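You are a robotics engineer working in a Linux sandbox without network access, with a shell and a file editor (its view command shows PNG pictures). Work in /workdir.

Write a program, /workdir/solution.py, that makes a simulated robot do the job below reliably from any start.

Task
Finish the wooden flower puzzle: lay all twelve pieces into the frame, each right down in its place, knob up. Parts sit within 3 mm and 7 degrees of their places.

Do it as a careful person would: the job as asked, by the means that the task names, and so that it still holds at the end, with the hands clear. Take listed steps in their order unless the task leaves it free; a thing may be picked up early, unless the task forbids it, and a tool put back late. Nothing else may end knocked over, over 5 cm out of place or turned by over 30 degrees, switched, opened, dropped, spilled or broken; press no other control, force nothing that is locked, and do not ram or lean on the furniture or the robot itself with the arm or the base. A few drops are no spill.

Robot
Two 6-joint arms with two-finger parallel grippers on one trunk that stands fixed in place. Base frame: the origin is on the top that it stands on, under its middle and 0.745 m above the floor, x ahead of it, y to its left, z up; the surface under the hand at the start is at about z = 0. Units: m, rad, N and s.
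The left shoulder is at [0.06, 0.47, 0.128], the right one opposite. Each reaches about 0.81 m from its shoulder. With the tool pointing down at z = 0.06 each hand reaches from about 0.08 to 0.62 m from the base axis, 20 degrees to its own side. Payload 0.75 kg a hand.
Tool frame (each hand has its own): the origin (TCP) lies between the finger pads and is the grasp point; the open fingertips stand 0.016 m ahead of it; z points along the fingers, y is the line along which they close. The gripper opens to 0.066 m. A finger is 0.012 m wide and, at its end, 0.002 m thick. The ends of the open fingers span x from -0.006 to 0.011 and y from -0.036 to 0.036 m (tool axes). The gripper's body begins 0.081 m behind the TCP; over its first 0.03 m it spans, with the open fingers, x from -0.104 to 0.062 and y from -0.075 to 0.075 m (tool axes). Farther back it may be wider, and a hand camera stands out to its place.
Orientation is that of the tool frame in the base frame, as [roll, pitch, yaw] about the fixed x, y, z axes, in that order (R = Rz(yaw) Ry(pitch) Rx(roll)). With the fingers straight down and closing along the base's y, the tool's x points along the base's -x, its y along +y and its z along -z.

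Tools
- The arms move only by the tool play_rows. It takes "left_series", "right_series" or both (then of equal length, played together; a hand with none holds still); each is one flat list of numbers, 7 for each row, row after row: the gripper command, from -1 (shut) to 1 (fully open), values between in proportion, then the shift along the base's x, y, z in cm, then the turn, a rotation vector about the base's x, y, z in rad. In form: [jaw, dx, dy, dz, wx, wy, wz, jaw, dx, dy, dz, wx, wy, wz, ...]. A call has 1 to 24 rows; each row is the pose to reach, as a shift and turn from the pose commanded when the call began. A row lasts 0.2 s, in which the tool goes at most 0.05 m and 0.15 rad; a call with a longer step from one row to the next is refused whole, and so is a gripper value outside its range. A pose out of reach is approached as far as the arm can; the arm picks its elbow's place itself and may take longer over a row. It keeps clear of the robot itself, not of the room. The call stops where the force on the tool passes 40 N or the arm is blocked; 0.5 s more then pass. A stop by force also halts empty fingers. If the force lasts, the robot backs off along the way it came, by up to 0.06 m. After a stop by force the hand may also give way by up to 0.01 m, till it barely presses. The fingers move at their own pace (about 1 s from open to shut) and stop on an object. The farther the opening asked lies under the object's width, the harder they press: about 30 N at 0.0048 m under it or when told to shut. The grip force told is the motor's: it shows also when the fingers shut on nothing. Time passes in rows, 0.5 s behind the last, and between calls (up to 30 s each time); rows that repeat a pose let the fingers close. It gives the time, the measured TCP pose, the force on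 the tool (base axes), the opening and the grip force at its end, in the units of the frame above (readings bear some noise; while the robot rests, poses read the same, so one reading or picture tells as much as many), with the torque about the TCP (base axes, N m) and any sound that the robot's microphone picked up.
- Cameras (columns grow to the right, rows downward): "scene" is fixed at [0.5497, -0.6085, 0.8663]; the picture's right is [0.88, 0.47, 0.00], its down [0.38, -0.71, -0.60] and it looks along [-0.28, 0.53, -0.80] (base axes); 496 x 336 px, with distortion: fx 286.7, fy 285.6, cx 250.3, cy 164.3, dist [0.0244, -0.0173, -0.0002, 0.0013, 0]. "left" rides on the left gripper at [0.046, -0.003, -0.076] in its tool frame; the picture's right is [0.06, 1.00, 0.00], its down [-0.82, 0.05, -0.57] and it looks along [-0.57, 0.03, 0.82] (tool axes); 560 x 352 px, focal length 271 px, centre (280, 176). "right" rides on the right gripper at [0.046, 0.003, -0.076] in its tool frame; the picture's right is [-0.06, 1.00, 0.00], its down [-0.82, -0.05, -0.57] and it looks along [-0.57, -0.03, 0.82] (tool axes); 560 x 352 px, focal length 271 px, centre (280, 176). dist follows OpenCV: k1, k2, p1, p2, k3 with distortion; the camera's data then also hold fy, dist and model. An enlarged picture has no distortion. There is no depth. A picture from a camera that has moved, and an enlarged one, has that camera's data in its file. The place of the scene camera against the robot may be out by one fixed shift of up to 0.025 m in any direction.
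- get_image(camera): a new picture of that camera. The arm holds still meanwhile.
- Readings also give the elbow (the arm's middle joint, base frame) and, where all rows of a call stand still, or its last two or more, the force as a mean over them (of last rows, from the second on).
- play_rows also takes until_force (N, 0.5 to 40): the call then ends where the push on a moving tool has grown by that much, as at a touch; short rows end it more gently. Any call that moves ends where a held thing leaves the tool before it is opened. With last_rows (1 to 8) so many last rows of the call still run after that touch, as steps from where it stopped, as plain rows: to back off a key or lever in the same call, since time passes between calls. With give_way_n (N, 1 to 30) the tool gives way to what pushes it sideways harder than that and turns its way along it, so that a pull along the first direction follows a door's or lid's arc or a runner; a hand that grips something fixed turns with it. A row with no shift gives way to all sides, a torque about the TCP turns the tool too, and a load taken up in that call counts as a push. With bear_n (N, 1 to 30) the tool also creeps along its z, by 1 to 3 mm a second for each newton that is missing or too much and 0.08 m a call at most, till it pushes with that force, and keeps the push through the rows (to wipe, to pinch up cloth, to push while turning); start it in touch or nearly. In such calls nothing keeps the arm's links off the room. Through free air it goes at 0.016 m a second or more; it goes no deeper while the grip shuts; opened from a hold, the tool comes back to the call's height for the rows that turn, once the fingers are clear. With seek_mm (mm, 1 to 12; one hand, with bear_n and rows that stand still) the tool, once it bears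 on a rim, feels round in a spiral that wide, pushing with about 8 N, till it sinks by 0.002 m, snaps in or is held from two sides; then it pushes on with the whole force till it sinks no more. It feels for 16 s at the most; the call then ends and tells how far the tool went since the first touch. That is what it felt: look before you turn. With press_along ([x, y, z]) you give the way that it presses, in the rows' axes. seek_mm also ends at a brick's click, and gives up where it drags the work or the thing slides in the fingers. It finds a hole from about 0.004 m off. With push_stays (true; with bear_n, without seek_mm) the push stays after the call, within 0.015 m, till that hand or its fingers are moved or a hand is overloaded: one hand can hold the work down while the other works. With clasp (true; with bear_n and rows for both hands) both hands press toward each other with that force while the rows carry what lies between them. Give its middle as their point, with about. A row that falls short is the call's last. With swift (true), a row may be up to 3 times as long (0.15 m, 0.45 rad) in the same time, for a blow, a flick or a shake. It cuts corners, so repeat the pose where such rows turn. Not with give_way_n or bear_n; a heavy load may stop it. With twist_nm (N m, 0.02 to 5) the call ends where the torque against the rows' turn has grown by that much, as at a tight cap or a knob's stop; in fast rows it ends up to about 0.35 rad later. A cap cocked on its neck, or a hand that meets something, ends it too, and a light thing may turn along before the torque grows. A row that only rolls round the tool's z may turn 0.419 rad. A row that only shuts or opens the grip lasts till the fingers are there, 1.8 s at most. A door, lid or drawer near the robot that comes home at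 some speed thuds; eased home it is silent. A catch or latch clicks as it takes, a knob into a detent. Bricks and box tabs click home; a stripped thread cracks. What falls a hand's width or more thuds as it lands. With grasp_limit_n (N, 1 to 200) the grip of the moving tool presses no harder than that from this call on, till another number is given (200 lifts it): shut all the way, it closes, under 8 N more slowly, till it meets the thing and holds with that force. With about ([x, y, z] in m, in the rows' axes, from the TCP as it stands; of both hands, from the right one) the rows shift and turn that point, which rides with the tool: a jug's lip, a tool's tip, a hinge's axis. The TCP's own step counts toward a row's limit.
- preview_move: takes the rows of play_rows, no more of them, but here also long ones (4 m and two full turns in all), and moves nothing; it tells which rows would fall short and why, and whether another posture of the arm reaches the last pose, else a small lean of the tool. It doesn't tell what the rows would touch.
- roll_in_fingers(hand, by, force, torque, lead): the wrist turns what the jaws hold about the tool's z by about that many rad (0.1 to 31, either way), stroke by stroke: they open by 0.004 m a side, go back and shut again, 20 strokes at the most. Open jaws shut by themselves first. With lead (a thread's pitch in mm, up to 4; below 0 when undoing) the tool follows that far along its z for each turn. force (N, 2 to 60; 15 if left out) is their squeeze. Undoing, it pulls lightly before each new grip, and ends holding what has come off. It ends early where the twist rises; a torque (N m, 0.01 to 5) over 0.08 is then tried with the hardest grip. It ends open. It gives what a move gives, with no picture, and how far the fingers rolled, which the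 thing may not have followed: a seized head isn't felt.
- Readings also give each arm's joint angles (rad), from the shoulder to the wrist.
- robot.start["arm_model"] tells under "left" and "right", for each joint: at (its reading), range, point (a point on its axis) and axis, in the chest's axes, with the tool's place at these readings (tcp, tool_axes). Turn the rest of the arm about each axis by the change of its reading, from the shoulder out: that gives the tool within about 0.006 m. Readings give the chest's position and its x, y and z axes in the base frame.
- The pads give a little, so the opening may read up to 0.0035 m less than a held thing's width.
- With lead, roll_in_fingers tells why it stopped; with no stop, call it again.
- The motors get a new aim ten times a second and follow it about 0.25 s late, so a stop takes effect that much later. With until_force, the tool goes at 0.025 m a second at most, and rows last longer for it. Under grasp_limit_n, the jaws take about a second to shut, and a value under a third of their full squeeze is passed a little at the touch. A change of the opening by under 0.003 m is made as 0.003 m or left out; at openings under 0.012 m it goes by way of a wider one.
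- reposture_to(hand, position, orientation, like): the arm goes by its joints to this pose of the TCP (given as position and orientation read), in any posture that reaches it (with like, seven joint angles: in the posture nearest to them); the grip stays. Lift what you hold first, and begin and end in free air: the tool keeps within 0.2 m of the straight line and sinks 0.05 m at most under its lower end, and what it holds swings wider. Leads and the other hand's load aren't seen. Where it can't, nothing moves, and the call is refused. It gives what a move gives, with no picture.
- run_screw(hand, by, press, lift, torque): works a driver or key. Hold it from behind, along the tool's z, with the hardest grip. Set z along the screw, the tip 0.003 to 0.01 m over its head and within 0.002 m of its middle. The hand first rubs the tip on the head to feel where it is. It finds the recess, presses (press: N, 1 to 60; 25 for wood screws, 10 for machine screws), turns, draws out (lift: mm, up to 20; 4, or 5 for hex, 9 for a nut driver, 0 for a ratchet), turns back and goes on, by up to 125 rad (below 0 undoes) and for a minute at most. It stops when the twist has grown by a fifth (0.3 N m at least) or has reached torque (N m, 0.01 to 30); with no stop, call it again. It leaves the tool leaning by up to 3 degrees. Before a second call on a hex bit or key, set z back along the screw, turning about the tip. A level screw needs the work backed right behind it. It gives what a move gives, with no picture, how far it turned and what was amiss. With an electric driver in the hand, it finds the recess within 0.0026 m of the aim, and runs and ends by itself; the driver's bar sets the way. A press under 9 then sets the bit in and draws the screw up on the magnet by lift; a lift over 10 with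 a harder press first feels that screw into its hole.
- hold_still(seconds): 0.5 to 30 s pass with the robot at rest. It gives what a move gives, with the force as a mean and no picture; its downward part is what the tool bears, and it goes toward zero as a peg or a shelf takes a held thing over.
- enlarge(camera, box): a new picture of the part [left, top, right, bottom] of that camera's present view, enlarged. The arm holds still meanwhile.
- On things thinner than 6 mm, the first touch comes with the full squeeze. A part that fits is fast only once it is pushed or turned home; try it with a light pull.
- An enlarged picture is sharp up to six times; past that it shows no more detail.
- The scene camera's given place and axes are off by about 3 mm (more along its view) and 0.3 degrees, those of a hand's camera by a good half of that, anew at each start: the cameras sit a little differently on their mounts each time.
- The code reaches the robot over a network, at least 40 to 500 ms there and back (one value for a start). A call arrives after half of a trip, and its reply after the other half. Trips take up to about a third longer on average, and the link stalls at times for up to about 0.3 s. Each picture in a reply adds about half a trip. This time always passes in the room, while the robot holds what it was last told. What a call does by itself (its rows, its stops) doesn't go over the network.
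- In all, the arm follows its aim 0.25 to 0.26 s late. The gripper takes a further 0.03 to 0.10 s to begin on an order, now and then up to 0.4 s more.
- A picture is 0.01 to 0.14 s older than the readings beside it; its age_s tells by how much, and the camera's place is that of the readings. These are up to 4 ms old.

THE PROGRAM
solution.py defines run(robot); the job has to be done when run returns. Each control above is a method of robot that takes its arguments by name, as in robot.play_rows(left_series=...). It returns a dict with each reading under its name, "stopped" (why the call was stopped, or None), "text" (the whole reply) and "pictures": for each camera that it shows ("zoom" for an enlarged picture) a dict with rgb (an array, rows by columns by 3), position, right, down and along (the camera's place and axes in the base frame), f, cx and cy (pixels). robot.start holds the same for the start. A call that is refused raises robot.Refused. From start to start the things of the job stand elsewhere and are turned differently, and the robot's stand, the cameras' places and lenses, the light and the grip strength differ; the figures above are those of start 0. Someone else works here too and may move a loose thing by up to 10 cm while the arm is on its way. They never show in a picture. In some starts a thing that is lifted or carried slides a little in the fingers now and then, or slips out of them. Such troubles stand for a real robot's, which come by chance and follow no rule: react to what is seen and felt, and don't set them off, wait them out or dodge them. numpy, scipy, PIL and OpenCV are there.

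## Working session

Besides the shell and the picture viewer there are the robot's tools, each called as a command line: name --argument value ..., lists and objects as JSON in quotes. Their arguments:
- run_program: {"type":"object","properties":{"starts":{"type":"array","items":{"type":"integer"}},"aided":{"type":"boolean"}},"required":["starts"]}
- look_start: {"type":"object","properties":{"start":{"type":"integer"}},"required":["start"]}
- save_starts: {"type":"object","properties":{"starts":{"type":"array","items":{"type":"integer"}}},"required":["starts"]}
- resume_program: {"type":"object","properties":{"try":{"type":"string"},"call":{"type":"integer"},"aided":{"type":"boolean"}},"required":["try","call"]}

Start 0 reads:
time: 0.0
left_position: [0.3101, 0.1706, 0.2745]
left_orientation: [3.126, -0.012, 3.14]
left_wrist_force: [-0.6, 1.1, -0.6]
left_ft_torque: [0.01, -0.01, -0.01]
left_gripper_width: 0.0659
left_grasp_force: 0.2
left_joint angles: [0.874, 0.136, 0.0, 1.243, 0.0, 1.784, 0.871]
left_elbow: [0.1241, 0.3931, 0.4169]
right_position: [0.3219, -0.1423, 0.2139]
right_orientation: [-3.126, -0.014, -3.134]
right_wrist_force: [0.0, 0.3, -0.7]
right_ft_torque: [0.01, 0.0, 0.0]
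right_gripper_width: 0.0659
right_grasp_force: 0.0
right_joint angles: [0.895, 0.222, 0.0, 1.33, 0.002, 1.613, 0.888]
right_elbow: [0.1381, -0.3729, 0.4081]
chest position: [0.0, 0.0, 0.128]
chest axes: [[1.0, 0.0004, 0.0], [-0.0004, 1.0, 0.0], [0.0, 0.0, 1.0]]
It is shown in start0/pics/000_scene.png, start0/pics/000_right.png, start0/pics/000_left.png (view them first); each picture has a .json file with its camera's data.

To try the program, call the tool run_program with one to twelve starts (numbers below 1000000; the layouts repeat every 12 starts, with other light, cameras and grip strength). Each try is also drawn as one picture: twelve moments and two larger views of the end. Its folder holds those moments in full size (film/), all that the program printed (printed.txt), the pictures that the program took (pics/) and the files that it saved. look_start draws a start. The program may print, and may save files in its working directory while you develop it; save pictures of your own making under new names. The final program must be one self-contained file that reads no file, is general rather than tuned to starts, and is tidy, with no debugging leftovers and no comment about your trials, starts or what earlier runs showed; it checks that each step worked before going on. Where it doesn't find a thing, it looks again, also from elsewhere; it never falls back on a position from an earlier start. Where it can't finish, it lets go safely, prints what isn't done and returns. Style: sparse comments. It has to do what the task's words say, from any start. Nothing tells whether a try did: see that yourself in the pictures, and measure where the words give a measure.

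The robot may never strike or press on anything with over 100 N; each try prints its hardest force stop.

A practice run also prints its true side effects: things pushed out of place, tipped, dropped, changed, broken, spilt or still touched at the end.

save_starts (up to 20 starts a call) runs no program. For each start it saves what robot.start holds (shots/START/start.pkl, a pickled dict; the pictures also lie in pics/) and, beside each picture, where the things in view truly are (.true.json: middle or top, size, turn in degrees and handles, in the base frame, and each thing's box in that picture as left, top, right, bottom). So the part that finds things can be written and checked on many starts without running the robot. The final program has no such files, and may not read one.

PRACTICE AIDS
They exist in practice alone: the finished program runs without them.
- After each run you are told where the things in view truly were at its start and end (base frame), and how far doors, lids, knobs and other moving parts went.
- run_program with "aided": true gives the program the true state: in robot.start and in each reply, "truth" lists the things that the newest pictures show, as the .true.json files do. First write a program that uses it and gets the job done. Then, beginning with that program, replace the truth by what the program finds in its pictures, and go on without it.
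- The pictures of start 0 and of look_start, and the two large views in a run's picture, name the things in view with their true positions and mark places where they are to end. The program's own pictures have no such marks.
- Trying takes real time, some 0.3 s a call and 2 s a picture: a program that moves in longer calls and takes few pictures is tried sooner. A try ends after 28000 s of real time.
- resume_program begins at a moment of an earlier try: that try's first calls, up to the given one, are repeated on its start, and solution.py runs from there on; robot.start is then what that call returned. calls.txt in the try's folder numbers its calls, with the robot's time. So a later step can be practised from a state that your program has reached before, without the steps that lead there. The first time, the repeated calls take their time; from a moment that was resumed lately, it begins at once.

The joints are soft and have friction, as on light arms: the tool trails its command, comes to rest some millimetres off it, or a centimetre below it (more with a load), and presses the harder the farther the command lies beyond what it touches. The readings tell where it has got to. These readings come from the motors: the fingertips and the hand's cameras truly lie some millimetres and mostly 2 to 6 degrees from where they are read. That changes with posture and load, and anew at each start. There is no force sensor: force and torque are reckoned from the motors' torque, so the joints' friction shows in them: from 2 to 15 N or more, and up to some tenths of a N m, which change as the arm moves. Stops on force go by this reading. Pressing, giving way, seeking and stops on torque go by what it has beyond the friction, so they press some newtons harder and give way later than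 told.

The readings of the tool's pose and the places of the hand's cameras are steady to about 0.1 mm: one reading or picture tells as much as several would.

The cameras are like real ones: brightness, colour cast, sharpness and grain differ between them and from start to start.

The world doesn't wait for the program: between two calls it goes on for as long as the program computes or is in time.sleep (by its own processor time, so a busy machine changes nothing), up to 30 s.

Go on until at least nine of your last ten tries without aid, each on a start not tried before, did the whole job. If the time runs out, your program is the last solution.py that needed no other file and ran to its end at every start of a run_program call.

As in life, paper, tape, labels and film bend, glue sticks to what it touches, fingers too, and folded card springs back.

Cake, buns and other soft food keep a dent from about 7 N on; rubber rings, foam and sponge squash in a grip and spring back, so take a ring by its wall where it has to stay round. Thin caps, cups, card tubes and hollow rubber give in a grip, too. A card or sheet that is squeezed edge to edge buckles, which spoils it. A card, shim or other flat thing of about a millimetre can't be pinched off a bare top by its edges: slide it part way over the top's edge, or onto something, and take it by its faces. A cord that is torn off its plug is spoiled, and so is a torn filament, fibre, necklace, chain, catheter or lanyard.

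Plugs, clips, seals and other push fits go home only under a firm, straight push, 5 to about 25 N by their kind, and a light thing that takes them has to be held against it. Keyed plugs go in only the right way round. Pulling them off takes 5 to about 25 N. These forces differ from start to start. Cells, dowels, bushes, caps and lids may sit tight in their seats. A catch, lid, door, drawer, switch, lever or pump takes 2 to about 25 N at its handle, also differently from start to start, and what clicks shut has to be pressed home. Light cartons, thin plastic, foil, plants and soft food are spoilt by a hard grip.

```bash
cd /workdir; ls -laR . | head -50; cat start0/pics/*.json; nproc; free -g; python3 -c "import cv2, numpy, scipy; print(cv2.__version__, numpy.__version__, scipy.__version__)"
```

```text
.:
total 16
drwxr-xr-x  4 agent agent 4096 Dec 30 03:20 .
drwxr-xr-x 22 root  root  4096 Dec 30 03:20 ..
drwxr-xr-x  2 agent agent 4096 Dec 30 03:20 pics
drwxr-xr-x  3 agent agent 4096 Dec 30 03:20 start0

./pics:
total 8
drwxr-xr-x 2 agent agent 4096 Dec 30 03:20 .
drwxr-xr-x 4 agent agent 4096 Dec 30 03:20 ..

./start0:
total 12
drwxr-xr-x 3 agent agent 4096 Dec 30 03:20 .
drwxr-xr-x 4 agent agent 4096 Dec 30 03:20 ..
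drwxr-xr-x 2 agent agent 4096 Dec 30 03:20 pics

./start0/pics:
total 800
drwxr-xr-x 2 agent agent   4096 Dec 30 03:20 .
drwxr-xr-x 3 agent agent   4096 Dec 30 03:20 ..
-rw-r--r-- 1 agent agent    196 Jan  1  1970 000_left.json
-rw-r--r-- 1 agent agent 244675 Jan  1  1970 000_left.png
-rw-r--r-- 1 agent agent    201 Jan  1  1970 000_right.json
-rw-r--r-- 1 agent agent 275998 Jan  1  1970 000_right.png
-rw-r--r-- 1 agent agent    277 Jan  1  1970 000_scene.json
-rw-r--r-- 1 agent agent 270789 Jan  1  1970 000_scene.png
{"position": [0.2641, 0.1672, 0.3509], "right": [-0.0562, 0.9983, 0.0167], "down": [0.8238, 0.037, 0.5656], "along": [0.564, 0.0456, -0.8245], "f": 271.0, "cx": 280.0, "cy": 176.0, "age_s": 0.021}{"position": [0.2757, -0.1373, 0.2908], "right": [0.0531, 0.9985, -0.0169], "down": [0.8254, -0.0344, 0.5636], "along": [0.5621, -0.0439, -0.8259], "f": 271.0, "cx": 280.0, "cy": 176.0, "age_s": 0.035}{"position": [0.5497, -0.6085, 0.8663], "right": [0.8829, 0.4696, 0.0], "down": [0.3768, -0.7084, -0.5968], "along": [-0.2802, 0.5269, -0.8024], "f": 286.7, "cx": 250.3, "cy": 164.3, "fy": 285.6, "dist": [0.0244, -0.0173, -0.0002, 0.0013, 0], "model": "radial", "age_s": 0.127}2
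               total        used        free      shared  buff/cache   available
Mem:               3           0           3           0           0           3
Swap:              0           0           0
4.12.0 2.3.5 1.16.1
```

View /workdir/start0/pics/000_scene.png

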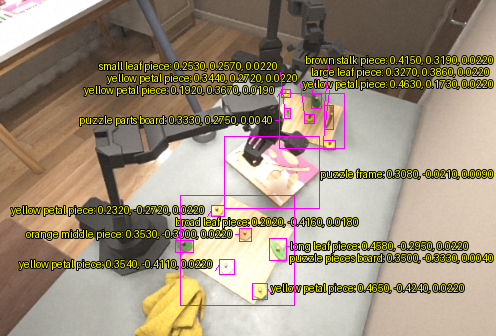

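View /workdir/start0/pics/000_right.png

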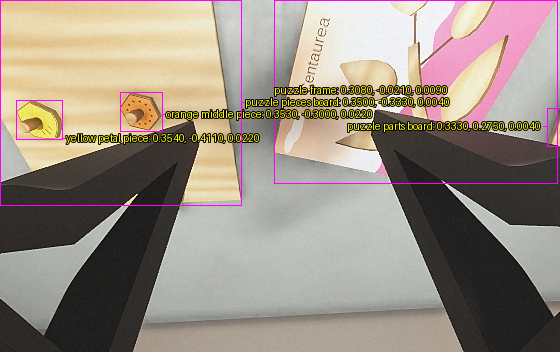

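View /workdir/start0/pics/000_left.png

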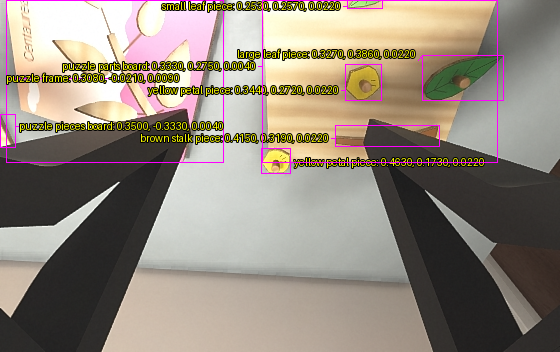

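save_starts --starts '[0,1,2,3,4,5,6,7,8,9,10,11]'

```text
shots/0: start.pkl, pics/000_scene.true.json, pics/000_right.true.json, pics/000_left.true.json
shots/1: start.pkl, pics/000_scene.true.json, pics/000_right.true.json, pics/000_left.true.json
shots/2: start.pkl, pics/000_scene.true.json, pics/000_right.true.json, pics/000_left.true.json
shots/3: start.pkl, pics/000_scene.true.json, pics/000_right.true.json, pics/000_left.true.json
shots/4: start.pkl, pics/000_scene.true.json, pics/000_right.true.json, pics/000_left.true.json
shots/5: start.pkl, pics/000_scene.true.json, pics/000_right.true.json, pics/000_left.true.json
shots/6: start.pkl, pics/000_scene.true.json, pics/000_right.true.json, pics/000_left.true.json
shots/7: start.pkl, pics/000_scene.true.json, pics/000_right.true.json, pics/000_left.true.json
shots/8: start.pkl, pics/000_scene.true.json, pics/000_right.true.json, pics/000_left.true.json
shots/9: start.pkl, pics/000_scene.true.json, pics/000_right.true.json, pics/000_left.true.json
shots/10: start.pkl, pics/000_scene.true.json, pics/000_right.true.json, pics/000_left.true.json
shots/11: start.pkl, pics/000_scene.true.json, pics/000_right.true.json, pics/000_left.true.json
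```

look_start --start 1

```text
time: 0.0
left_position: [0.3678, 0.197, 0.2139]
left_orientation: [3.128, -0.017, 3.136]
left_wrist_force: [0.7, -0.3, 0.7]
left_ft_torque: [0.01, -0.05, -0.03]
left_gripper_width: 0.066
left_grasp_force: 0.1
left_joint angles: [0.726, 0.192, 0.0, 1.37, 0.0, 1.6, 0.719]
left_elbow: [0.1461, 0.393, 0.411]
right_position: [0.3131, -0.162, 0.2144]
right_orientation: [-3.126, -0.012, -3.135]
right_wrist_force: [-0.2, 0.4, 0.4]
right_ft_torque: [0.01, 0.05, -0.01]
right_gripper_width: 0.066
right_grasp_force: 0.0
right_joint angles: [0.883, 0.147, 0.0, 1.431, 0.0, 1.585, 0.876]
right_elbow: [0.1248, -0.3911, 0.4162]
chest position: [0.0001, -0.0001, 0.128]
chest axes: [[1.0, 0.0004, 0.0], [-0.0004, 1.0, 0.0], [0.0, 0.0, 1.0]]
pictures: runs/002_start1/pics/000_scene.png, runs/002_start1/pics/000_right.png, runs/002_start1/pics/000_left.png
```

```bash
cd /workdir; ls -R shots/0; cat shots/0/pics/000_scene.true.json; echo; python3 -c "
import pickle
d=pickle.load(open('shots/0/start.pkl','rb'))
for k,v in d.items():
    if k=='pictures':
        for c,p in v.items(): print(c,{a:(b.shape if hasattr(b,'shape') else b) for a,b in p.items()})
    else: print(k,repr(v))
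"
```

```text
shots/0:
pics
start.pkl

shots/0/pics:
000_left.json
000_left.png
000_left.true.json
000_right.json
000_right.png
000_right.true.json
000_scene.json
000_scene.png
000_scene.true.json
{"time_s": 0.0, "things": [{"name": "puzzle frame", "centre": [0.308, -0.021, 0.009], "size": [0.28, 0.21, 0.018], "yaw": 162.0, "tilt": 0, "foot_top_z": [0.0, 0.018], "box": [224, 136, 319, 208]}, {"name": "yellow petal piece", "centre": [0.463, 0.173, 0.022], "size": [0.041, 0.042, 0.027], "yaw": 125.0, "tilt": 0, "foot_top_z": [0.008, 0.035], "box": [323, 140, 335, 149]}, {"name": "yellow petal piece", "centre": [0.344, 0.272, 0.022], "size": [0.041, 0.042, 0.027], "yaw": 84.0, "tilt": 0, "foot_top_z": [0.008, 0.035], "box": [304, 114, 314, 123]}, {"name": "yellow petal piece", "centre": [0.192, 0.367, 0.019], "size": [0.041, 0.042, 0.027], "yaw": -60.0, "tilt": 21, "foot_top_z": [-0.003, 0.042], "box": [281, 89, 290, 97]}, {"name": "yellow petal piece", "centre": [0.465, -0.424, 0.022], "size": [0.041, 0.042, 0.027], "yaw": 158.0, "tilt": 0, "foot_top_z": [0.008, 0.035], "box": [252, 283, 267, 299]}, {"name": "yellow petal piece", "centre": [0.354, -0.411, 0.022], "size": [0.041, 0.042, 0.027], "yaw": 24.0, "tilt": 0, "foot_top_z": [0.008, 0.035], "box": [219, 259, 234, 274]}, {"name": "yellow petal piece", "centre": [0.232, -0.272, 0.022], "size": [0.041, 0.042, 0.027], "yaw": 174.0, "tilt": 0, "foot_top_z": [0.008, 0.035], "box": [211, 205, 224, 216]}, {"name": "orange middle piece", "centre": [0.353, -0.3, 0.022], "size": [0.036, 0.041, 0.027], "yaw": -80.0, "tilt": 0, "foot_top_z": [0.008, 0.035], "box": [239, 228, 251, 241]}, {"name": "large leaf piece", "centre": [0.327, 0.386, 0.022], "size": [0.088, 0.04, 0.027], "yaw": 124.0, "tilt": 0, "foot_top_z": [0.008, 0.035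], "box": [311, 94, 321, 108]}, {"name": "long leaf piece", "centre": [0.458, -0.295, 0.022], "size": [0.079, 0.03, 0.027], "yaw": 151.0, "tilt": 0, "foot_top_z": [0.008, 0.035], "box": [269, 238, 286, 260]}, {"name": "broad leaf piece", "centre": [0.202, -0.416, 0.018], "size": [0.062, 0.036, 0.027], "yaw": -175.0, "tilt": 10, "foot_top_z": [-0.001, 0.037], "box": [175, 240, 193, 252]}, {"name": "small leaf piece", "centre": [0.253, 0.257, 0.022], "size": [0.052, 0.026, 0.027], "yaw": -54.0, "tilt": 0, "foot_top_z": [0.008, 0.035], "box": [284, 108, 290, 118]}, {"name": "brown stalk piece", "centre": [0.415, 0.319, 0.022], "size": [0.136, 0.024, 0.027], "yaw": -80.0, "tilt": 0, "foot_top_z": [0.008, 0.035], "box": [324, 105, 333, 129]}, {"name": "puzzle pieces board", "centre": [0.35, -0.333, 0.004], "size": [0.25, 0.25, 0.008], "yaw": -92.0, "tilt": 0, "foot_top_z": [0.0, 0.008], "box": [180, 195, 294, 305]}, {"name": "puzzle parts board", "centre": [0.333, 0.275, 0.004], "size": [0.25, 0.25, 0.008], "yaw": -85.0, "tilt": 0, "foot_top_z": [0.0, 0.008], "box": [279, 93, 344, 148]}]}
stopped None
text 'time: 0.0\nleft_position: [0.3101, 0.1706, 0.2745]\nleft_orientation: [3.126, -0.012, 3.14]\nleft_wrist_force: [-0.6, 1.1, -0.6]\nleft_ft_torque: [0.01, -0.01, -0.01]\nleft_gripper_width: 0.0659\nleft_grasp_force: 0.2\nleft_joint angles: [0.874, 0.136, 0.0, 1.243, 0.0, 1.784, 0.871]\nleft_elbow: [0.1241, 0.3931, 0.4169]\nright_position: [0.3219, -0.1423, 0.2139]\nright_orientation: [-3.126, -0.014, -3.134]\nright_wrist_force: [0.0, 0.3, -0.7]\nright_ft_torque: [0.01, 0.0, 0.0]\nright_gripper_width: 0.0659\nright_grasp_force: 0.0\nright_joint angles: [0.895, 0.222, 0.0, 1.33, 0.002, 1.613, 0.888]\nright_elbow: [0.1381, -0.3729, 0.4081]\nchest position: [0.0, 0.0, 0.128]\nchest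 axes: [[1.0, 0.0004, 0.0], [-0.0004, 1.0, 0.0], [0.0, 0.0, 1.0]]'
time 0.0
left_position [0.3101, 0.1706, 0.2745]
left_orientation [3.126, -0.012, 3.14]
left_wrist_force [-0.6, 1.1, -0.6]
left_ft_torque [0.01, -0.01, -0.01]
left_gripper_width 0.0659
left_grasp_force 0.2
left_joint angles [0.874, 0.136, 0.0, 1.243, 0.0, 1.784, 0.871]
left_elbow [0.1241, 0.3931, 0.4169]
right_position [0.3219, -0.1423, 0.2139]
right_orientation [-3.126, -0.014, -3.134]
right_wrist_force [0.0, 0.3, -0.7]
right_ft_torque [0.01, 0.0, 0.0]
right_gripper_width 0.0659
right_grasp_force 0.0
right_joint angles [0.895, 0.222, 0.0, 1.33, 0.002, 1.613, 0.888]
right_elbow [0.1381, -0.3729, 0.4081]
chest position [0.0, 0.0, 0.128]
chest axes [[1.0, 0.0004, 0.0], [-0.0004, 1.0, 0.0], [0.0, 0.0, 1.0]]
scene {'position': (3,), 'right': (3,), 'down': (3,), 'along': (3,), 'f': 286.7, 'cx': 250.3, 'cy': 164.3, 'fy': 285.6, 'dist': (5,), 'model': 'radial', 'age_s': 0.127, 'rgb': (336, 496, 3)}
right {'position': (3,), 'right': (3,), 'down': (3,), 'along': (3,), 'f': 271.0, 'cx': 280.0, 'cy': 176.0, 'age_s': 0.035, 'rgb': (352, 560, 3)}
left {'position': (3,), 'right': (3,), 'down': (3,), 'along': (3,), 'f': 271.0, 'cx': 280.0, 'cy': 176.0, 'age_s': 0.021, 'rgb': (352, 560, 3)}
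arm_model {'left': {'at': [0.87528, 0.13666, 0.0, 1.2425, -0.00035, 1.78355, 0.87162], 'range': [[-3.05433, 3.05433], [-1.81514, 1.22173], [0.0, 0.0], [0.03491, 3.10669], [-3.05433, 3.05433], [-1.8326, 2.19911], [-3.05433, 3.05433]], 'point': [[0.06, 0.47, -0.048], [0.06, 0.47, 0.0], [0.06, 0.47, 0.0], [0.124, 0.3933, 0.2891], [0.2498, 0.2426, 0.3272], [0.3127, 0.1673, 0.3463], [0.3113, 0.169, 0.2415]], 'axis': [[0.0, 0.0, -1.0], [0.7677, 0.6408, 0.0], [0.0, 0.0, 0.0], [0.7677, 0.6408, 0.0], [-0.6291, 0.7536, -0.1905], [0.7676, 0.6409, 0.0003], [0.0133, -0.0164, 0.9998]], 'slides': [False, False, False, False, False, False, False], 'tcp': [0.3102, 0.1705, 0.1466], 'tool_axes': [[-0.9999, 0.0025, 0.0125], [0.0027, 0.9999, 0.0163], [-0.0125, 0.0164, -0.9998]]}, 'right': {'at': [0.8957, 0.22096, 0.0, 1.33012, 0.00192, 1.61268, 0.88802], 'range': [[-3.05433, 3.05433], [-1.81514, 1.22173], [0.0, 0.0], [0.03491, 3.10669], [-3.05433, 3.05433], [-1.8326, 2.19911], [-3.05433, 3.05433]], 'point': [[0.06, -0.47, -0.048], [0.06, -0.47, 0.0], [0.06, -0.47, 0.0], [0.1374, -0.3733, 0.2797], [0.2624, -0.2172, 0.2836], [0.3248, -0.1391, 0.2856], [0.3232, -0.1408, 0.1808]], 'axis': [[0.0, 0.0, 1.0], [-0.7807, 0.6249, 0.0], [0.0, 0.0, 0.0], [-0.7807, 0.6249, 0.0], [0.6248, 0.7805, 0.0196], [-0.7807, 0.6249, 0.0019], [-0.0154, -0.0162, -0.9997]], 'slides': [False, False, False, False, False, False, False], 'tcp': [0.3218, -0.1424, 0.0859], 'tool_axes': [[-0.9999, -0.0069, 0.0147], [-0.0072, 0.9998, -0.0161], [-0.0146, -0.0162, -0.9998]]}}
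```

View /workdir/runs/002_start1/pics/000_scene.png

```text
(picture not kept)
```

```bash
cd /workdir; python3 -c "
import json,pickle
for s in range(12):
    t=json.load(open(f'shots/{s}/pics/000_scene.true.json'))
    d=pickle.load(open(f'shots/{s}/start.pkl','rb'))
    p=d['pictures']['scene']
    print('--',s,p['position'],p['f'],d['left_position'],d['right_position'])
    for x in t['things']: print('  ',x['name'][:16].ljust(16),x['centre'],x['size'] if s==0 or 'frame' in x['name'] else '',x['yaw'],x['tilt'] or '', {k:v for k,v in x.items() if k not in ('name','centre','size','yaw','tilt','foot_top_z','box')} or '')
"
python3 -c "
import pickle,cv2,numpy as np
ims=[]
for s in range(12):
    d=pickle.load(open(f'/workdir/shots/{s}/start.pkl','rb'))
    ims.append(d['pictures']['scene']['rgb'][:,:,::-1])
print([i.shape for i in ims])
cv2.imwrite('/workdir/pics/all_scene.png',np.vstack([np.hstack(ims[i*3:i*3+3]) for i in range(4)]))
"
```

```text
-- 0 [ 0.5497 -0.6085  0.8663] 286.7 [0.3101, 0.1706, 0.2745] [0.3219, -0.1423, 0.2139]
   puzzle frame     [0.308, -0.021, 0.009] [0.28, 0.21, 0.018] 162.0  
   yellow petal pie [0.463, 0.173, 0.022] [0.041, 0.042, 0.027] 125.0  
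   yellow petal pie [0.344, 0.272, 0.022] [0.041, 0.042, 0.027] 84.0  
   yellow petal pie [0.192, 0.367, 0.019] [0.041, 0.042, 0.027] -60.0 21 
   yellow petal pie [0.465, -0.424, 0.022] [0.041, 0.042, 0.027] 158.0  
   yellow petal pie [0.354, -0.411, 0.022] [0.041, 0.042, 0.027] 24.0  
   yellow petal pie [0.232, -0.272, 0.022] [0.041, 0.042, 0.027] 174.0  
   orange middle pi [0.353, -0.3, 0.022] [0.036, 0.041, 0.027] -80.0  
   large leaf piece [0.327, 0.386, 0.022] [0.088, 0.04, 0.027] 124.0  
   long leaf piece  [0.458, -0.295, 0.022] [0.079, 0.03, 0.027] 151.0  
   broad leaf piece [0.202, -0.416, 0.018] [0.062, 0.036, 0.027] -175.0 10 
   small leaf piece [0.253, 0.257, 0.022] [0.052, 0.026, 0.027] -54.0  
   brown stalk piec [0.415, 0.319, 0.022] [0.136, 0.024, 0.027] -80.0  
   puzzle pieces bo [0.35, -0.333, 0.004] [0.25, 0.25, 0.008] -92.0  
   puzzle parts boa [0.333, 0.275, 0.004] [0.25, 0.25, 0.008] -85.0  
-- 1 [ 0.555  -0.4311  0.9489] 286.7 [0.3678, 0.197, 0.2139] [0.3131, -0.162, 0.2144]
   puzzle frame     [0.354, -0.009, 0.009] [0.28, 0.21, 0.018] -89.0  
   yellow petal pie [0.46, 0.185, 0.022]  -115.0  
   yellow petal pie [0.357, 0.24, 0.022]  1.0  
   yellow petal pie [0.112, 0.242, 0.014]  118.0  
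   yellow petal pie [0.471, -0.391, 0.022]  -8.0  
   yellow petal pie [0.34, -0.44, 0.022]  59.0  
   yellow petal pie [0.228, -0.279, 0.022]  52.0  
   orange middle pi [0.372, -0.33, 0.022]  -144.0  
   large leaf piece [0.355, 0.353, 0.022]  130.0  
   long leaf piece  [0.482, -0.271, 0.019]  -120.0 15 
   broad leaf piece [0.249, -0.388, 0.022]  -38.0  
   small leaf piece [0.281, 0.245, 0.022]  165.0  
   brown stalk piec [0.435, 0.312, 0.022]  -85.0  
   puzzle parts boa [0.35, 0.275, 0.004]  -90.0  
   puzzle pieces bo [0.347, -0.329, 0.004]  -89.0  
-- 2 [0.0168 1.2524 1.3135] 455.2 [0.362, 0.2074, 0.2144] [0.3337, -0.1104, 0.213]
   puzzle frame     [0.334, -0.009, 0.009] [0.28, 0.21, 0.018] -176.0  
   yellow petal pie [0.439, 0.213, 0.022]  81.0  
   yellow petal pie [0.36, 0.159, 0.022]  40.0  
   yellow petal pie [0.257, 0.384, 0.022]  -71.0  
   yellow petal pie [0.485, -0.421, 0.019]  96.0 18 
   yellow petal pie [0.368, -0.377, 0.022]  103.0  
   yellow petal pie [0.23, -0.274, 0.022]  65.0  
   orange middle pi [0.35, -0.245, 0.022]  -80.0  
   large leaf piece [0.394, 0.276, 0.022]  7.0  
   long leaf piece  [0.454, -0.297, 0.022]  116.0  
   broad leaf piece [0.211, -0.404, 0.018]  110.0 18 
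   small leaf piece [0.254, 0.243, 0.022]  70.0  
   brown stalk piec [0.457, 0.38, 0.022]  -38.0  
   puzzle parts boa [0.332, 0.279, 0.004]  -90.0  
   puzzle pieces bo [0.35, -0.315, 0.004]  -90.0  
-- 3 [-0.1775  0.5968  0.7761] 427.7 [0.3307, 0.1231, 0.258] [0.3392, -0.0916, 0.2131]
   puzzle frame     [0.371, -0.035, 0.009] [0.28, 0.21, 0.018] 3.0  
   yellow petal pie [0.452, 0.213, 0.022]  -3.0  
   yellow petal pie [0.348, 0.29, 0.022]  151.0  
   yellow petal pie [0.26, 0.369, 0.022]  91.0  
   yellow petal pie [0.419, -0.411, 0.022]  96.0  
   yellow petal pie [0.352, -0.34, 0.022]  -3.0  
   yellow petal pie [0.233, -0.268, 0.022]  97.0  
   orange middle pi [0.327, -0.213, 0.022]  139.0  
   large leaf piece [0.342, 0.411, 0.02]  129.0 12 
   long leaf piece  [0.438, -0.287, 0.022]  -37.0  
   broad leaf piece [0.206, -0.358, 0.018]  46.0 12 
   small leaf piece [0.243, 0.273, 0.022]  -112.0  
   brown stalk piec [0.462, 0.348, 0.021]  -126.0 11 
   puzzle pieces bo [0.346, -0.305, 0.004]  -88.0  
   puzzle parts boa [0.335, 0.279, 0.004]  -90.0  
-- 4 [ 0.5305 -0.4864  0.8404] 309.7 [0.3235, 0.436, 0.3051] [0.2863, -0.0005, 0.2112]
   puzzle frame     [0.33, 0.08, 0.009] [0.28, 0.21, 0.018] -90.0  
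   yellow petal pie [0.482, 0.283, 0.022]  -166.0  
   yellow petal pie [0.356, 0.318, 0.022]  -156.0  
   yellow petal pie [0.276, 0.514, 0.02]  -17.0 25 
   yellow petal pie [0.429, -0.283, 0.022]  110.0  
   yellow petal pie [0.356, -0.305, 0.022]  -78.0  
   yellow petal pie [0.083, -0.185, 0.014]  129.0  
   orange middle pi [0.35, -0.145, 0.022]  -80.0  
   large leaf piece [0.357, 0.407, 0.022]  -65.0  
   long leaf piece  [0.406, -0.092, 0.022]  -175.0  
   broad leaf piece [0.281, -0.271, 0.022]  -143.0  
   small leaf piece [0.275, 0.376, 0.022]  91.0  
   brown stalk piec [0.45, 0.5, 0.022]  101.0  
   puzzle parts boa [0.35, 0.388, 0.004]  -86.0  
   puzzle pieces bo [0.35, -0.215, 0.004]  -90.0  
-- 5 [-0.494  -0.6757  0.9768] 455.2 [0.3097, 0.1706, 0.235] [0.3324, -0.1132, 0.2118]
   puzzle frame     [0.331, -0.028, 0.009] [0.28, 0.21, 0.018] -86.0  
   yellow petal pie [0.434, 0.226, 0.022]  -102.0  
   yellow petal pie [0.342, 0.173, 0.022]  -120.0  
   yellow petal pie [0.208, 0.35, 0.017]  129.0 14 
   yellow petal pie [0.433, -0.358, 0.022]  -152.0  
   yellow petal pie [0.322, -0.431, 0.022]  -84.0  
   yellow petal pie [0.252, -0.322, 0.022]  63.0  
   orange middle pi [0.35, -0.245, 0.022]  -80.0  
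   large leaf piece [0.316, 0.339, 0.022]  45.0  
   long leaf piece  [0.469, -0.289, 0.022]  -15.0  
   broad leaf piece [0.145, -0.327, 0.014]  52.0  
   small leaf piece [0.132, 0.246, 0.014]  -3.0  
   brown stalk piec [0.484, 0.356, 0.021]  23.0 7 
   puzzle parts boa [0.352, 0.282, 0.004]  -89.0  
   puzzle pieces bo [0.35, -0.315, 0.004]  -90.0  
-- 6 [0.5703 0.4611 0.9517] 323.5 [0.3197, 0.1505, 0.2139] [0.271, -0.0977, 0.265]
   puzzle frame     [0.342, -0.009, 0.009] [0.28, 0.21, 0.018] -7.0  
   yellow petal pie [0.46, 0.182, 0.022]  -24.0  
   yellow petal pie [0.384, 0.237, 0.022]  -177.0  
   yellow petal pie [0.207, 0.341, 0.014]  -41.0  
   yellow petal pie [0.483, -0.447, 0.019]  -18.0 20 
   yellow petal pie [0.354, -0.403, 0.022]  -58.0  
   yellow petal pie [0.241, -0.254, 0.022]  47.0  
   orange middle pi [0.378, -0.18, 0.019]  47.0 19 
   large leaf piece [0.318, 0.321, 0.022]  96.0  
   long leaf piece  [0.465, -0.252, 0.022]  -178.0  
   broad leaf piece [0.225, -0.341, 0.022]  150.0  
   small leaf piece [0.233, 0.271, 0.022]  -47.0  
   brown stalk piec [0.479, 0.363, 0.022]  -44.0  
   puzzle parts boa [0.349, 0.281, 0.004]  -93.0  
   puzzle pieces bo [0.35, -0.315, 0.004]  -90.0  
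-- 7 [ 0.5462 -0.5794  0.8533] 294.8 [0.3684, 0.1967, 0.2126] [0.3174, -0.1521, 0.2129]
   puzzle frame     [0.326, -0.017, 0.009] [0.28, 0.21, 0.018] -87.0  
   yellow petal pie [0.473, 0.172, 0.019]  103.0 18 
   yellow petal pie [0.356, 0.186, 0.022]  -31.0  
   yellow petal pie [0.236, 0.321, 0.022]  -23.0  
   yellow petal pie [0.468, -0.394, 0.022]  -30.0  
   yellow petal pie [0.361, -0.368, 0.022]  -4.0  
   yellow petal pie [0.262, -0.311, 0.022]  23.0  
   orange middle pi [0.348, -0.23, 0.022]  -101.0  
   large leaf piece [0.346, 0.336, 0.022]  -64.0  
   long leaf piece  [0.48, -0.32, 0.022]  175.0 13 
   broad leaf piece [0.206, -0.382, 0.018]  -160.0 9 
   small leaf piece [0.257, 0.244, 0.022]  71.0  
   brown stalk piec [0.418, 0.321, 0.022]  -84.0  
   puzzle parts boa [0.334, 0.282, 0.004]  -89.0  
   puzzle pieces bo [0.356, -0.333, 0.004]  -89.0  
-- 8 [ 0.4305 -0.7555  0.6684] 325.7 [0.3772, 0.1788, 0.2131] [0.2751, -0.0841, 0.266]
   puzzle frame     [0.341, -0.006, 0.009] [0.28, 0.21, 0.018] 17.0  
   yellow petal pie [0.46, 0.185, 0.022]  -27.0  
   yellow petal pie [0.378, 0.241, 0.022]  -156.0  
   yellow petal pie [0.267, 0.398, 0.022]  36.0  
   yellow petal pie [0.428, -0.398, 0.022]  167.0  
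   yellow petal pie [0.386, -0.31, 0.022]  24.0  
   yellow petal pie [0.269, -0.262, 0.022]  -110.0  
   orange middle pi [0.356, -0.2, 0.022]  -144.0  
   large leaf piece [0.381, 0.363, 0.022]  74.0  
   long leaf piece  [0.469, -0.297, 0.022]  -165.0  
   broad leaf piece [0.204, -0.394, 0.014]  -67.0  
   small leaf piece [0.263, 0.276, 0.022]  4.0  
   brown stalk piec [0.49, 0.341, 0.02]  30.0 6 
   puzzle parts boa [0.35, 0.275, 0.004]  -90.0  
   puzzle pieces bo [0.35, -0.315, 0.004]  -90.0  
-- 9 [-0.3182 -0.5481  0.6657] 398.6 [0.3776, 0.1771, 0.213] [0.27, -0.0977, 0.2137]
   puzzle frame     [0.403, -0.021, 0.009] [0.28, 0.21, 0.018] 12.0  
   yellow petal pie [0.446, 0.19, 0.022]  45.0  
   yellow petal pie [0.362, 0.221, 0.022]  1.0  
   yellow petal pie [0.212, 0.332, 0.018]  89.0 16 
   yellow petal pie [0.445, -0.414, 0.022]  -56.0  
   yellow petal pie [0.342, -0.431, 0.022]  69.0  
   yellow petal pie [0.213, -0.259, 0.018]  145.0 19 
   orange middle pi [0.358, -0.297, 0.022]  147.0  
   large leaf piece [0.349, 0.375, 0.022]  104.0  
   long leaf piece  [0.429, -0.266, 0.022]  -115.0  
   broad leaf piece [0.206, -0.358, 0.018]  180.0 10 
   small leaf piece [0.249, 0.256, 0.022]  75.0  
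   brown stalk piec [0.484, 0.288, 0.022]  37.0  
   puzzle parts boa [0.356, 0.27, 0.004]  -85.0  
   puzzle pieces bo [0.35, -0.315, 0.004]  -90.0  
-- 10 [ 0.6032 -1.0065  0.8917] 454.7 [0.3304, 0.1263, 0.2555] [0.2605, -0.1218, 0.2132]
   puzzle frame     [0.318, -0.02, 0.009] [0.28, 0.21, 0.018] -89.0  
   yellow petal pie [0.443, 0.198, 0.022]  43.0  
   yellow petal pie [0.359, 0.209, 0.022]  -157.0  
   yellow petal pie [0.241, 0.389, 0.022]  71.0  
   yellow petal pie [0.468, -0.381, 0.022]  8.0  
   yellow petal pie [0.402, -0.427, 0.022]  89.0  
   yellow petal pie [0.154, -0.292, 0.014]  58.0  
   orange middle pi [0.363, -0.295, 0.022]  -87.0  
   large leaf piece [0.381, 0.336, 0.022]  67.0  
   long leaf piece  [0.442, -0.3, 0.022]  -154.0  
   broad leaf piece [0.268, -0.367, 0.022]  -108.0  
   small leaf piece [0.272, 0.263, 0.022]  72.0  
   brown stalk piec [0.487, 0.331, 0.02]  117.0 10 
   puzzle parts boa [0.355, 0.279, 0.004]  -87.0  
   puzzle pieces bo [0.35, -0.315, 0.004]  -90.0  
-- 11 [0.5527 0.5667 0.8182] 308.7 [0.3593, 0.213, 0.2128] [0.3361, -0.102, 0.2119]
   puzzle frame     [0.323, -0.021, 0.009] [0.28, 0.21, 0.018] -88.0  
   yellow petal pie [0.434, 0.188, 0.022]  40.0  
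   yellow petal pie [0.35, 0.204, 0.022]  -160.0  
   yellow petal pie [0.256, 0.4, 0.022]  30.0  
   yellow petal pie [0.433, -0.367, 0.022]  -127.0  
   yellow petal pie [0.36, -0.424, 0.022]  -28.0  
   yellow petal pie [0.16, -0.356, 0.014]  -159.0  
   orange middle pi [0.353, -0.252, 0.022]  -79.0  
   large leaf piece [0.321, 0.283, 0.022]  8.0  
   long leaf piece  [0.433, -0.271, 0.022]  -114.0  
   broad leaf piece [0.277, -0.385, 0.022]  111.0  
   small leaf piece [0.162, 0.29, 0.014]  -82.0  
   brown stalk piec [0.399, 0.346, 0.022]  -93.0  
   puzzle parts boa [0.35, 0.275, 0.004]  -90.0  
   puzzle pieces bo [0.355, -0.322, 0.004]  -89.0  
[(336, 496, 3), (336, 496, 3), (336, 496, 3), (336, 496, 3), (336, 496, 3), (336, 496, 3), (336, 496, 3), (336, 496, 3), (336, 496, 3), (336, 496, 3), (336, 496, 3), (336, 496, 3)]
```

View /workdir/pics/all_scene.png

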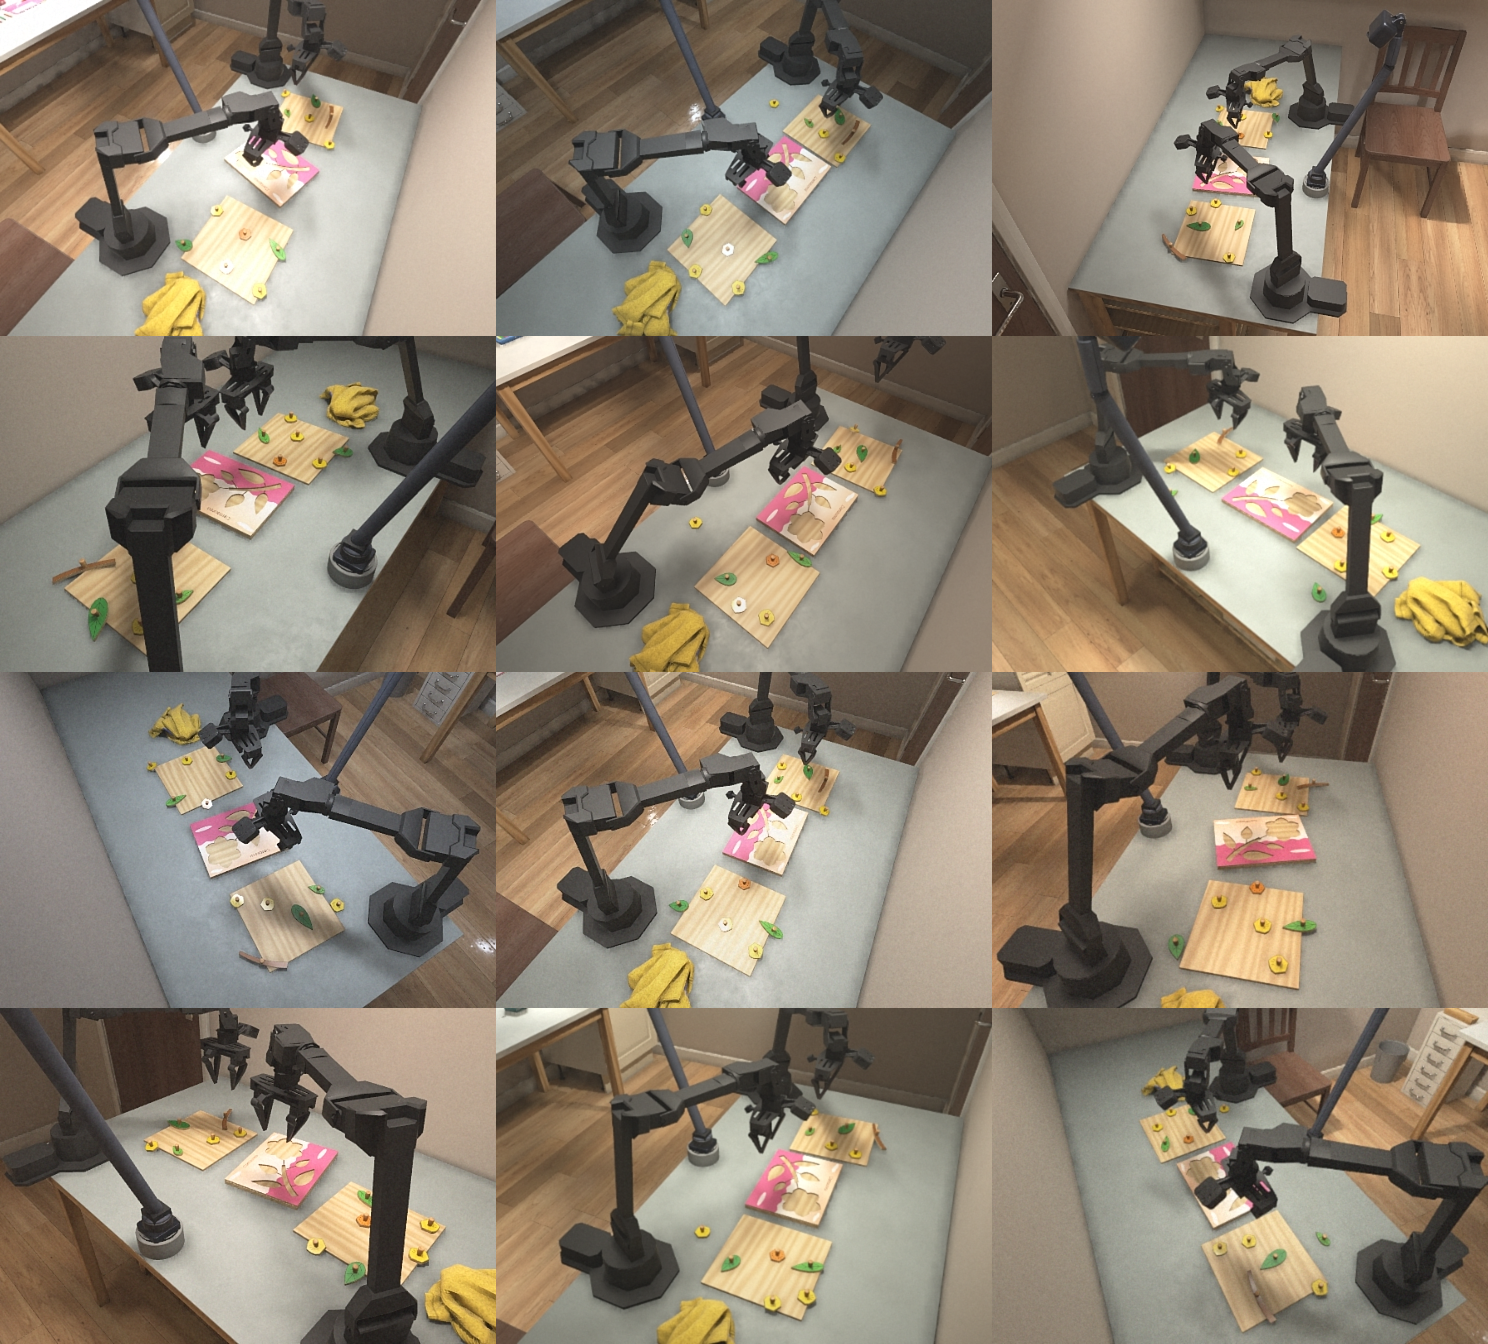

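```bash
cd /workdir; cat > solution.py <<'EOF'
import numpy as np, pickle, time
from scipy.spatial.transform import Rotation as Rot

def down(yaw, pitch=0.0):
    return Rot.from_euler('z', yaw) * Rot.from_euler('y', pitch) * Rot.from_euler('xyz', [np.pi, 0, np.pi])

class Arm:
    def __init__(s, robot, side):
        s.robot, s.side = robot, side
        s.p = np.array(robot.start[side+'_position'])
        s.R = Rot.from_euler('xyz', robot.start[side+'_orientation'])
        s.jaw = 1.0
    def go(s, p, R, jaw=None, hold=1, **kw):
        if jaw is not None: s.jaw = jaw
        d = np.array(p)-s.p; w = (R*s.R.inv()).as_rotvec()
        n = int(max(1, np.ceil(np.linalg.norm(d)/0.04), np.ceil(np.linalg.norm(w)/0.14)))
        rows = []
        for i in list(range(1, n+1))+[n]*hold:
            rows += [s.jaw, *(100*d*i/n), *(w*i/n)]
        r = s.robot.play_rows(**{s.side+'_series': [float(x) for x in rows]}, **kw)
        s.p, s.R = np.array(p), R
        print(s.side, 'cmd', np.round(p,4), np.round(R.as_euler('xyz'),3), 'got', r[s.side+'_position'], r[s.side+'_orientation'], r['stopped'], list(r['pictures']), r['time'])
        return r

def run(robot):
    log = []
    T = robot.start['truth']
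    print(T)
    L, R = Arm(robot,'left'), Arm(robot,'right')
    r = L.go([0.25,0.33,0.22], down(0, -0.4))
    print(r['text']); print(r.keys())
    log.append(r)
    r = robot.get_image(camera='left'); print(r['text']); print(r.keys()); log.append(r)
    r = R.go([0.28,-0.33,0.22], down(0,-0.4)); log.append(r)
    r = robot.get_image(camera='right'); log.append(r)
    r = robot.get_image(camera='scene'); log.append(r)
    r = robot.enlarge(camera='scene', box=[224,130,324,214]); print(r['text']); log.append(r)
    print({k:(v.shape if hasattr(v,'shape') and v.ndim>1 else v) for k,v in r['pictures']['zoom'].items()})
    for p,pitch in (([0.30,-0.02,0.16],0.0),([0.27,-0.02,0.16],0.6),([0.30,-0.02,0.10],0.0)):
        r = R.go(p, down(0,pitch)); log.append(r)
        r = robot.get_image(camera='right'); log.append(r)
    r = robot.enlarge(camera='right', box=[140,0,420,176]); print(r['text']); log.append(r)
    print({k:(v.shape if hasattr(v,'shape') and v.ndim>1 else v) for k,v in r['pictures']['zoom'].items()})
    pickle.dump(log, open('log.pkl','wb'))
EOF
```

```text
(no output)
```

run_program --starts '[0]' --aided true

```text
start 0: the program ran to its end; ended at 11 s after 13 calls; force stops 0; side effects: none; picture: runs/003_start0/film.png
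truly, at the start (base frame, m): puzzle frame middle [0.308, -0.021, 0.009], turned 162.0 degrees; yellow petal piece middle [0.463, 0.173, 0.022], turned 125.0 degrees; yellow petal piece middle [0.344, 0.272, 0.022], turned 84.0 degrees; yellow petal piece middle [0.192, 0.367, 0.019], turned -60.0 degrees; yellow petal piece middle [0.465, -0.424, 0.022], turned 158.0 degrees; yellow petal piece middle [0.354, -0.411, 0.022], turned 24.0 degrees; yellow petal piece middle [0.232, -0.272, 0.022], turned 174.0 degrees; orange middle piece middle [0.353, -0.3, 0.022], turned -80.0 degrees; large leaf piece middle [0.327, 0.386, 0.022], turned 124.0 degrees; long leaf piece middle [0.458, -0.295, 0.022], turned 151.0 degrees; broad leaf piece middle [0.202, -0.416, 0.018], turned -175.0 degrees; small leaf piece middle [0.253, 0.257, 0.022], turned -54.0 degrees; brown stalk piece middle [0.415, 0.319, 0.022], turned -80.0 degrees; puzzle pieces board middle [0.35, -0.333, 0.004], turned -92.0 degrees; puzzle parts board middle [0.333, 0.275, 0.004], turned -85.0 degrees
truly, at the end (base frame, m): puzzle frame middle [0.308, -0.021, 0.009], turned 162.0 degrees; yellow petal piece middle [0.463, 0.173, 0.022], turned 125.0 degrees; yellow petal piece middle [0.344, 0.272, 0.022], turned 84.0 degrees; yellow petal piece middle [0.192, 0.367, 0.019], turned -60.0 degrees; yellow petal piece middle [0.465, -0.424, 0.022], turned 158.0 degrees; yellow petal piece middle [0.354, -0.411, 0.022], turned 24.0 degrees; yellow petal piece middle [0.232, -0.272, 0.022], turned 174.0 degrees; orange middle piece middle [0.353, -0.3, 0.022], turned -80.0 degrees; large leaf piece middle [0.327, 0.386, 0.022], turned 124.0 degrees; long leaf piece middle [0.458, -0.295, 0.022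], turned 151.0 degrees; broad leaf piece middle [0.202, -0.416, 0.018], turned -175.0 degrees; brown stalk piece middle [0.415, 0.319, 0.022], turned -80.0 degrees; puzzle parts board middle [0.333, 0.275, 0.004], turned -85.0 degrees; puzzle pieces board middle [0.35, -0.333, 0.004], turned -92.0 degrees

left cmd [0.25 0.33 0.22] [3.142 0.4   3.142] got [0.2485, 0.3287, 0.2242] [-3.138, 0.403, 3.136] None [] 1.8
time: 1.8
left_position: [0.2485, 0.3287, 0.2242]
left_orientation: [-3.138, 0.403, 3.136]
left_wrist_force: [3.4, -3.7, 2.6]
left_ft_torque: [-0.01, 0.06, -0.06]
left_gripper_width: 0.0659
left_grasp_force: 0.1
left_joint angles: [0.906, -0.606, 0.0, 2.178, -0.319, 1.319, 0.941]
left_elbow: [-0.015, 0.5661, 0.4091]
right_position: [0.3217, -0.1426, 0.2139]
right_orientation: [-3.124, -0.016, -3.134]
right_wrist_force: [-1.9, -3.9, -2.4]
right_ft_torque: [0.04, -0.07, 0.0]
right_gripper_width: 0.0659
right_grasp_force: 0.0
right_joint angles: [0.895, 0.222, 0.0, 1.33, 0.002, 1.614, 0.888]
right_elbow: [0.137, -0.3732, 0.408]
left joints allow a turn about the tool's z of: [4.014, -2.094]
chest position: [0.0, 0.0, 0.128]
chest axes: [[1.0, 0.0, 0.0], [0.0, 1.0, 0.0], [0.0, 0.0, 1.0]]
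dict_keys(['stopped', 'text', 'time', 'left_position', 'left_orientation', 'left_wrist_force', 'left_ft_torque', 'left_gripper_width', 'left_grasp_force', 'left_joint angles', 'left_elbow', 'right_position', 'right_orientation', 'right_wrist_force', 'right_ft_torque', 'right_gripper_width', 'right_grasp_force', 'right_joint angles', 'right_elbow', "left joints allow a turn about the tool's z of", 'chest position', 'chest axes', 'truth', 'pictures'])
taken
dict_keys(['stopped', 'text', 'taken', 'truth', 'pictures'])
right cmd [ 0.28 -0.33  0.22] [3.142 0.4   3.142] got [0.2808, -0.3271, 0.2243] [3.131, 0.395, -3.14] None [] 3.7
3.92 times; it has an f, cx and cy of its own
{'position': array([ 0.5497, -0.6085,  0.8663]), 'right': array([0.8829, 0.4696, 0.    ]), 'down': array([ 0.3768, -0.7084, -0.5968]), 'along': array([-0.2802,  0.5269, -0.8024]), 'f': 1125.1, 'cx': 155.4, 'cy': 134.9, 'age_s': 0.089, 'rgb': (331, 496, 3)}
right cmd [ 0.3  -0.02  0.16] [3.142 0.    3.142] got [0.3018, -0.0238, 0.157] [-3.133, 0.007, -3.136] None [] 6.5
right cmd [ 0.27 -0.02  0.16] [ 3.142 -0.6    3.142] got [0.2687, -0.0204, 0.1589] [-3.133, -0.595, 3.135] None [] 8.6
right cmd [ 0.3  -0.02  0.1 ] [3.142 0.    3.142] got [0.3004, -0.0219, 0.0902] [-3.127, -0.014, -3.137] None [] 10.4
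2.00 times; it has an f, cx and cy of its own
{'position': array([ 0.2542, -0.0171,  0.1669]), 'right': array([ 0.0548,  0.9983, -0.0152]), 'down': array([ 0.8243, -0.0367,  0.5651]), 'along': array([ 0.5636, -0.0435, -0.8249]), 'f': 542.1, 'cx': 280.0, 'cy': 352.0, 'age_s': 0.03, 'rgb': (352, 560, 3)}
```

```bash
cd /workdir; ls -R runs/003_start0; cat runs/003_start0/calls.txt; head -c 1500 runs/003_start0/printed.txt
```

```text
runs/003_start0:
calls.txt
film
film.png
log.pkl
pics
printed.txt
solution.py

runs/003_start0/film:
00_0s.png
01_0s.png
02_4s.png
03_4s.png
04_4s.png
05_4s.png
06_10s.png
07_10s.png
08_10s.png
09_10s.png
10_11s.png
11_11s.png

runs/003_start0/pics:
000_left.json
000_left.png
000_right.json
000_right.png
000_scene.json
000_scene.png
002_left.json
002_left.png
004_right.json
004_right.png
005_scene.json
005_scene.png
006_zoom.json
006_zoom.png
008_right.json
008_right.png
010_right.json
010_right.png
013_right.json
013_right.png
014_zoom.json
014_zoom.png
1 1.8 s play_rows
2 1.9 s get_image
3 3.7 s play_rows
4 3.8 s get_image
5 3.9 s get_image
6 4.0 s enlarge
7 6.5 s play_rows
8 6.5 s get_image
9 8.6 s play_rows
10 8.6 s get_image
11 10.4 s play_rows
12 10.5 s get_image
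13 10.6 s enlarge
[{'name': 'puzzle frame', 'centre': [0.308, -0.021, 0.009], 'size': [0.28, 0.21, 0.018], 'yaw': 162.0, 'tilt': 0, 'foot_top_z': [0.0, 0.018]}, {'name': 'yellow petal piece', 'centre': [0.463, 0.173, 0.022], 'size': [0.041, 0.042, 0.027], 'yaw': 125.0, 'tilt': 0, 'foot_top_z': [0.008, 0.035]}, {'name': 'yellow petal piece', 'centre': [0.344, 0.272, 0.022], 'size': [0.041, 0.042, 0.027], 'yaw': 84.0, 'tilt': 0, 'foot_top_z': [0.008, 0.035]}, {'name': 'yellow petal piece', 'centre': [0.192, 0.367, 0.019], 'size': [0.041, 0.042, 0.027], 'yaw': -60.0, 'tilt': 21, 'foot_top_z': [-0.003, 0.042]}, {'name': 'yellow petal piece', 'centre': [0.465, -0.424, 0.022], 'size': [0.041, 0.042, 0.027], 'yaw': 158.0, 'tilt': 0, 'foot_top_z': [0.008, 0.035]}, {'name': 'yellow petal piece', 'centre': [0.354, -0.411, 0.022], 'size': [0.041, 0.042, 0.027], 'yaw': 24.0, 'tilt': 0, 'foot_top_z': [0.008, 0.035]}, {'name': 'yellow petal piece', 'centre': [0.232, -0.272, 0.022], 'size': [0.041, 0.042, 0.027], 'yaw': 174.0, 'tilt': 0, 'foot_top_z': [0.008, 0.035]}, {'name': 'orange middle piece', 'centre': [0.353, -0.3, 0.022], 'size': [0.036, 0.041, 0.027], 'yaw': -80.0, 'tilt': 0, 'foot_top_z': [0.008, 0.035]}, {'name': 'large leaf piece', 'centre': [0.327, 0.386, 0.022], 'size': [0.088, 0.04, 0.027], 'yaw': 124.0, 'tilt': 0, 'foot_top_z': [0.008, 0.035]}, {'name': 'long leaf piece', 'centre': [0.458, -0.295, 0.022], 'size': [0.079, 0.03, 0.027], 'yaw': 151.0, 'tilt': 0, 'foot_top_z': [0.008, 0.035]}, {
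```

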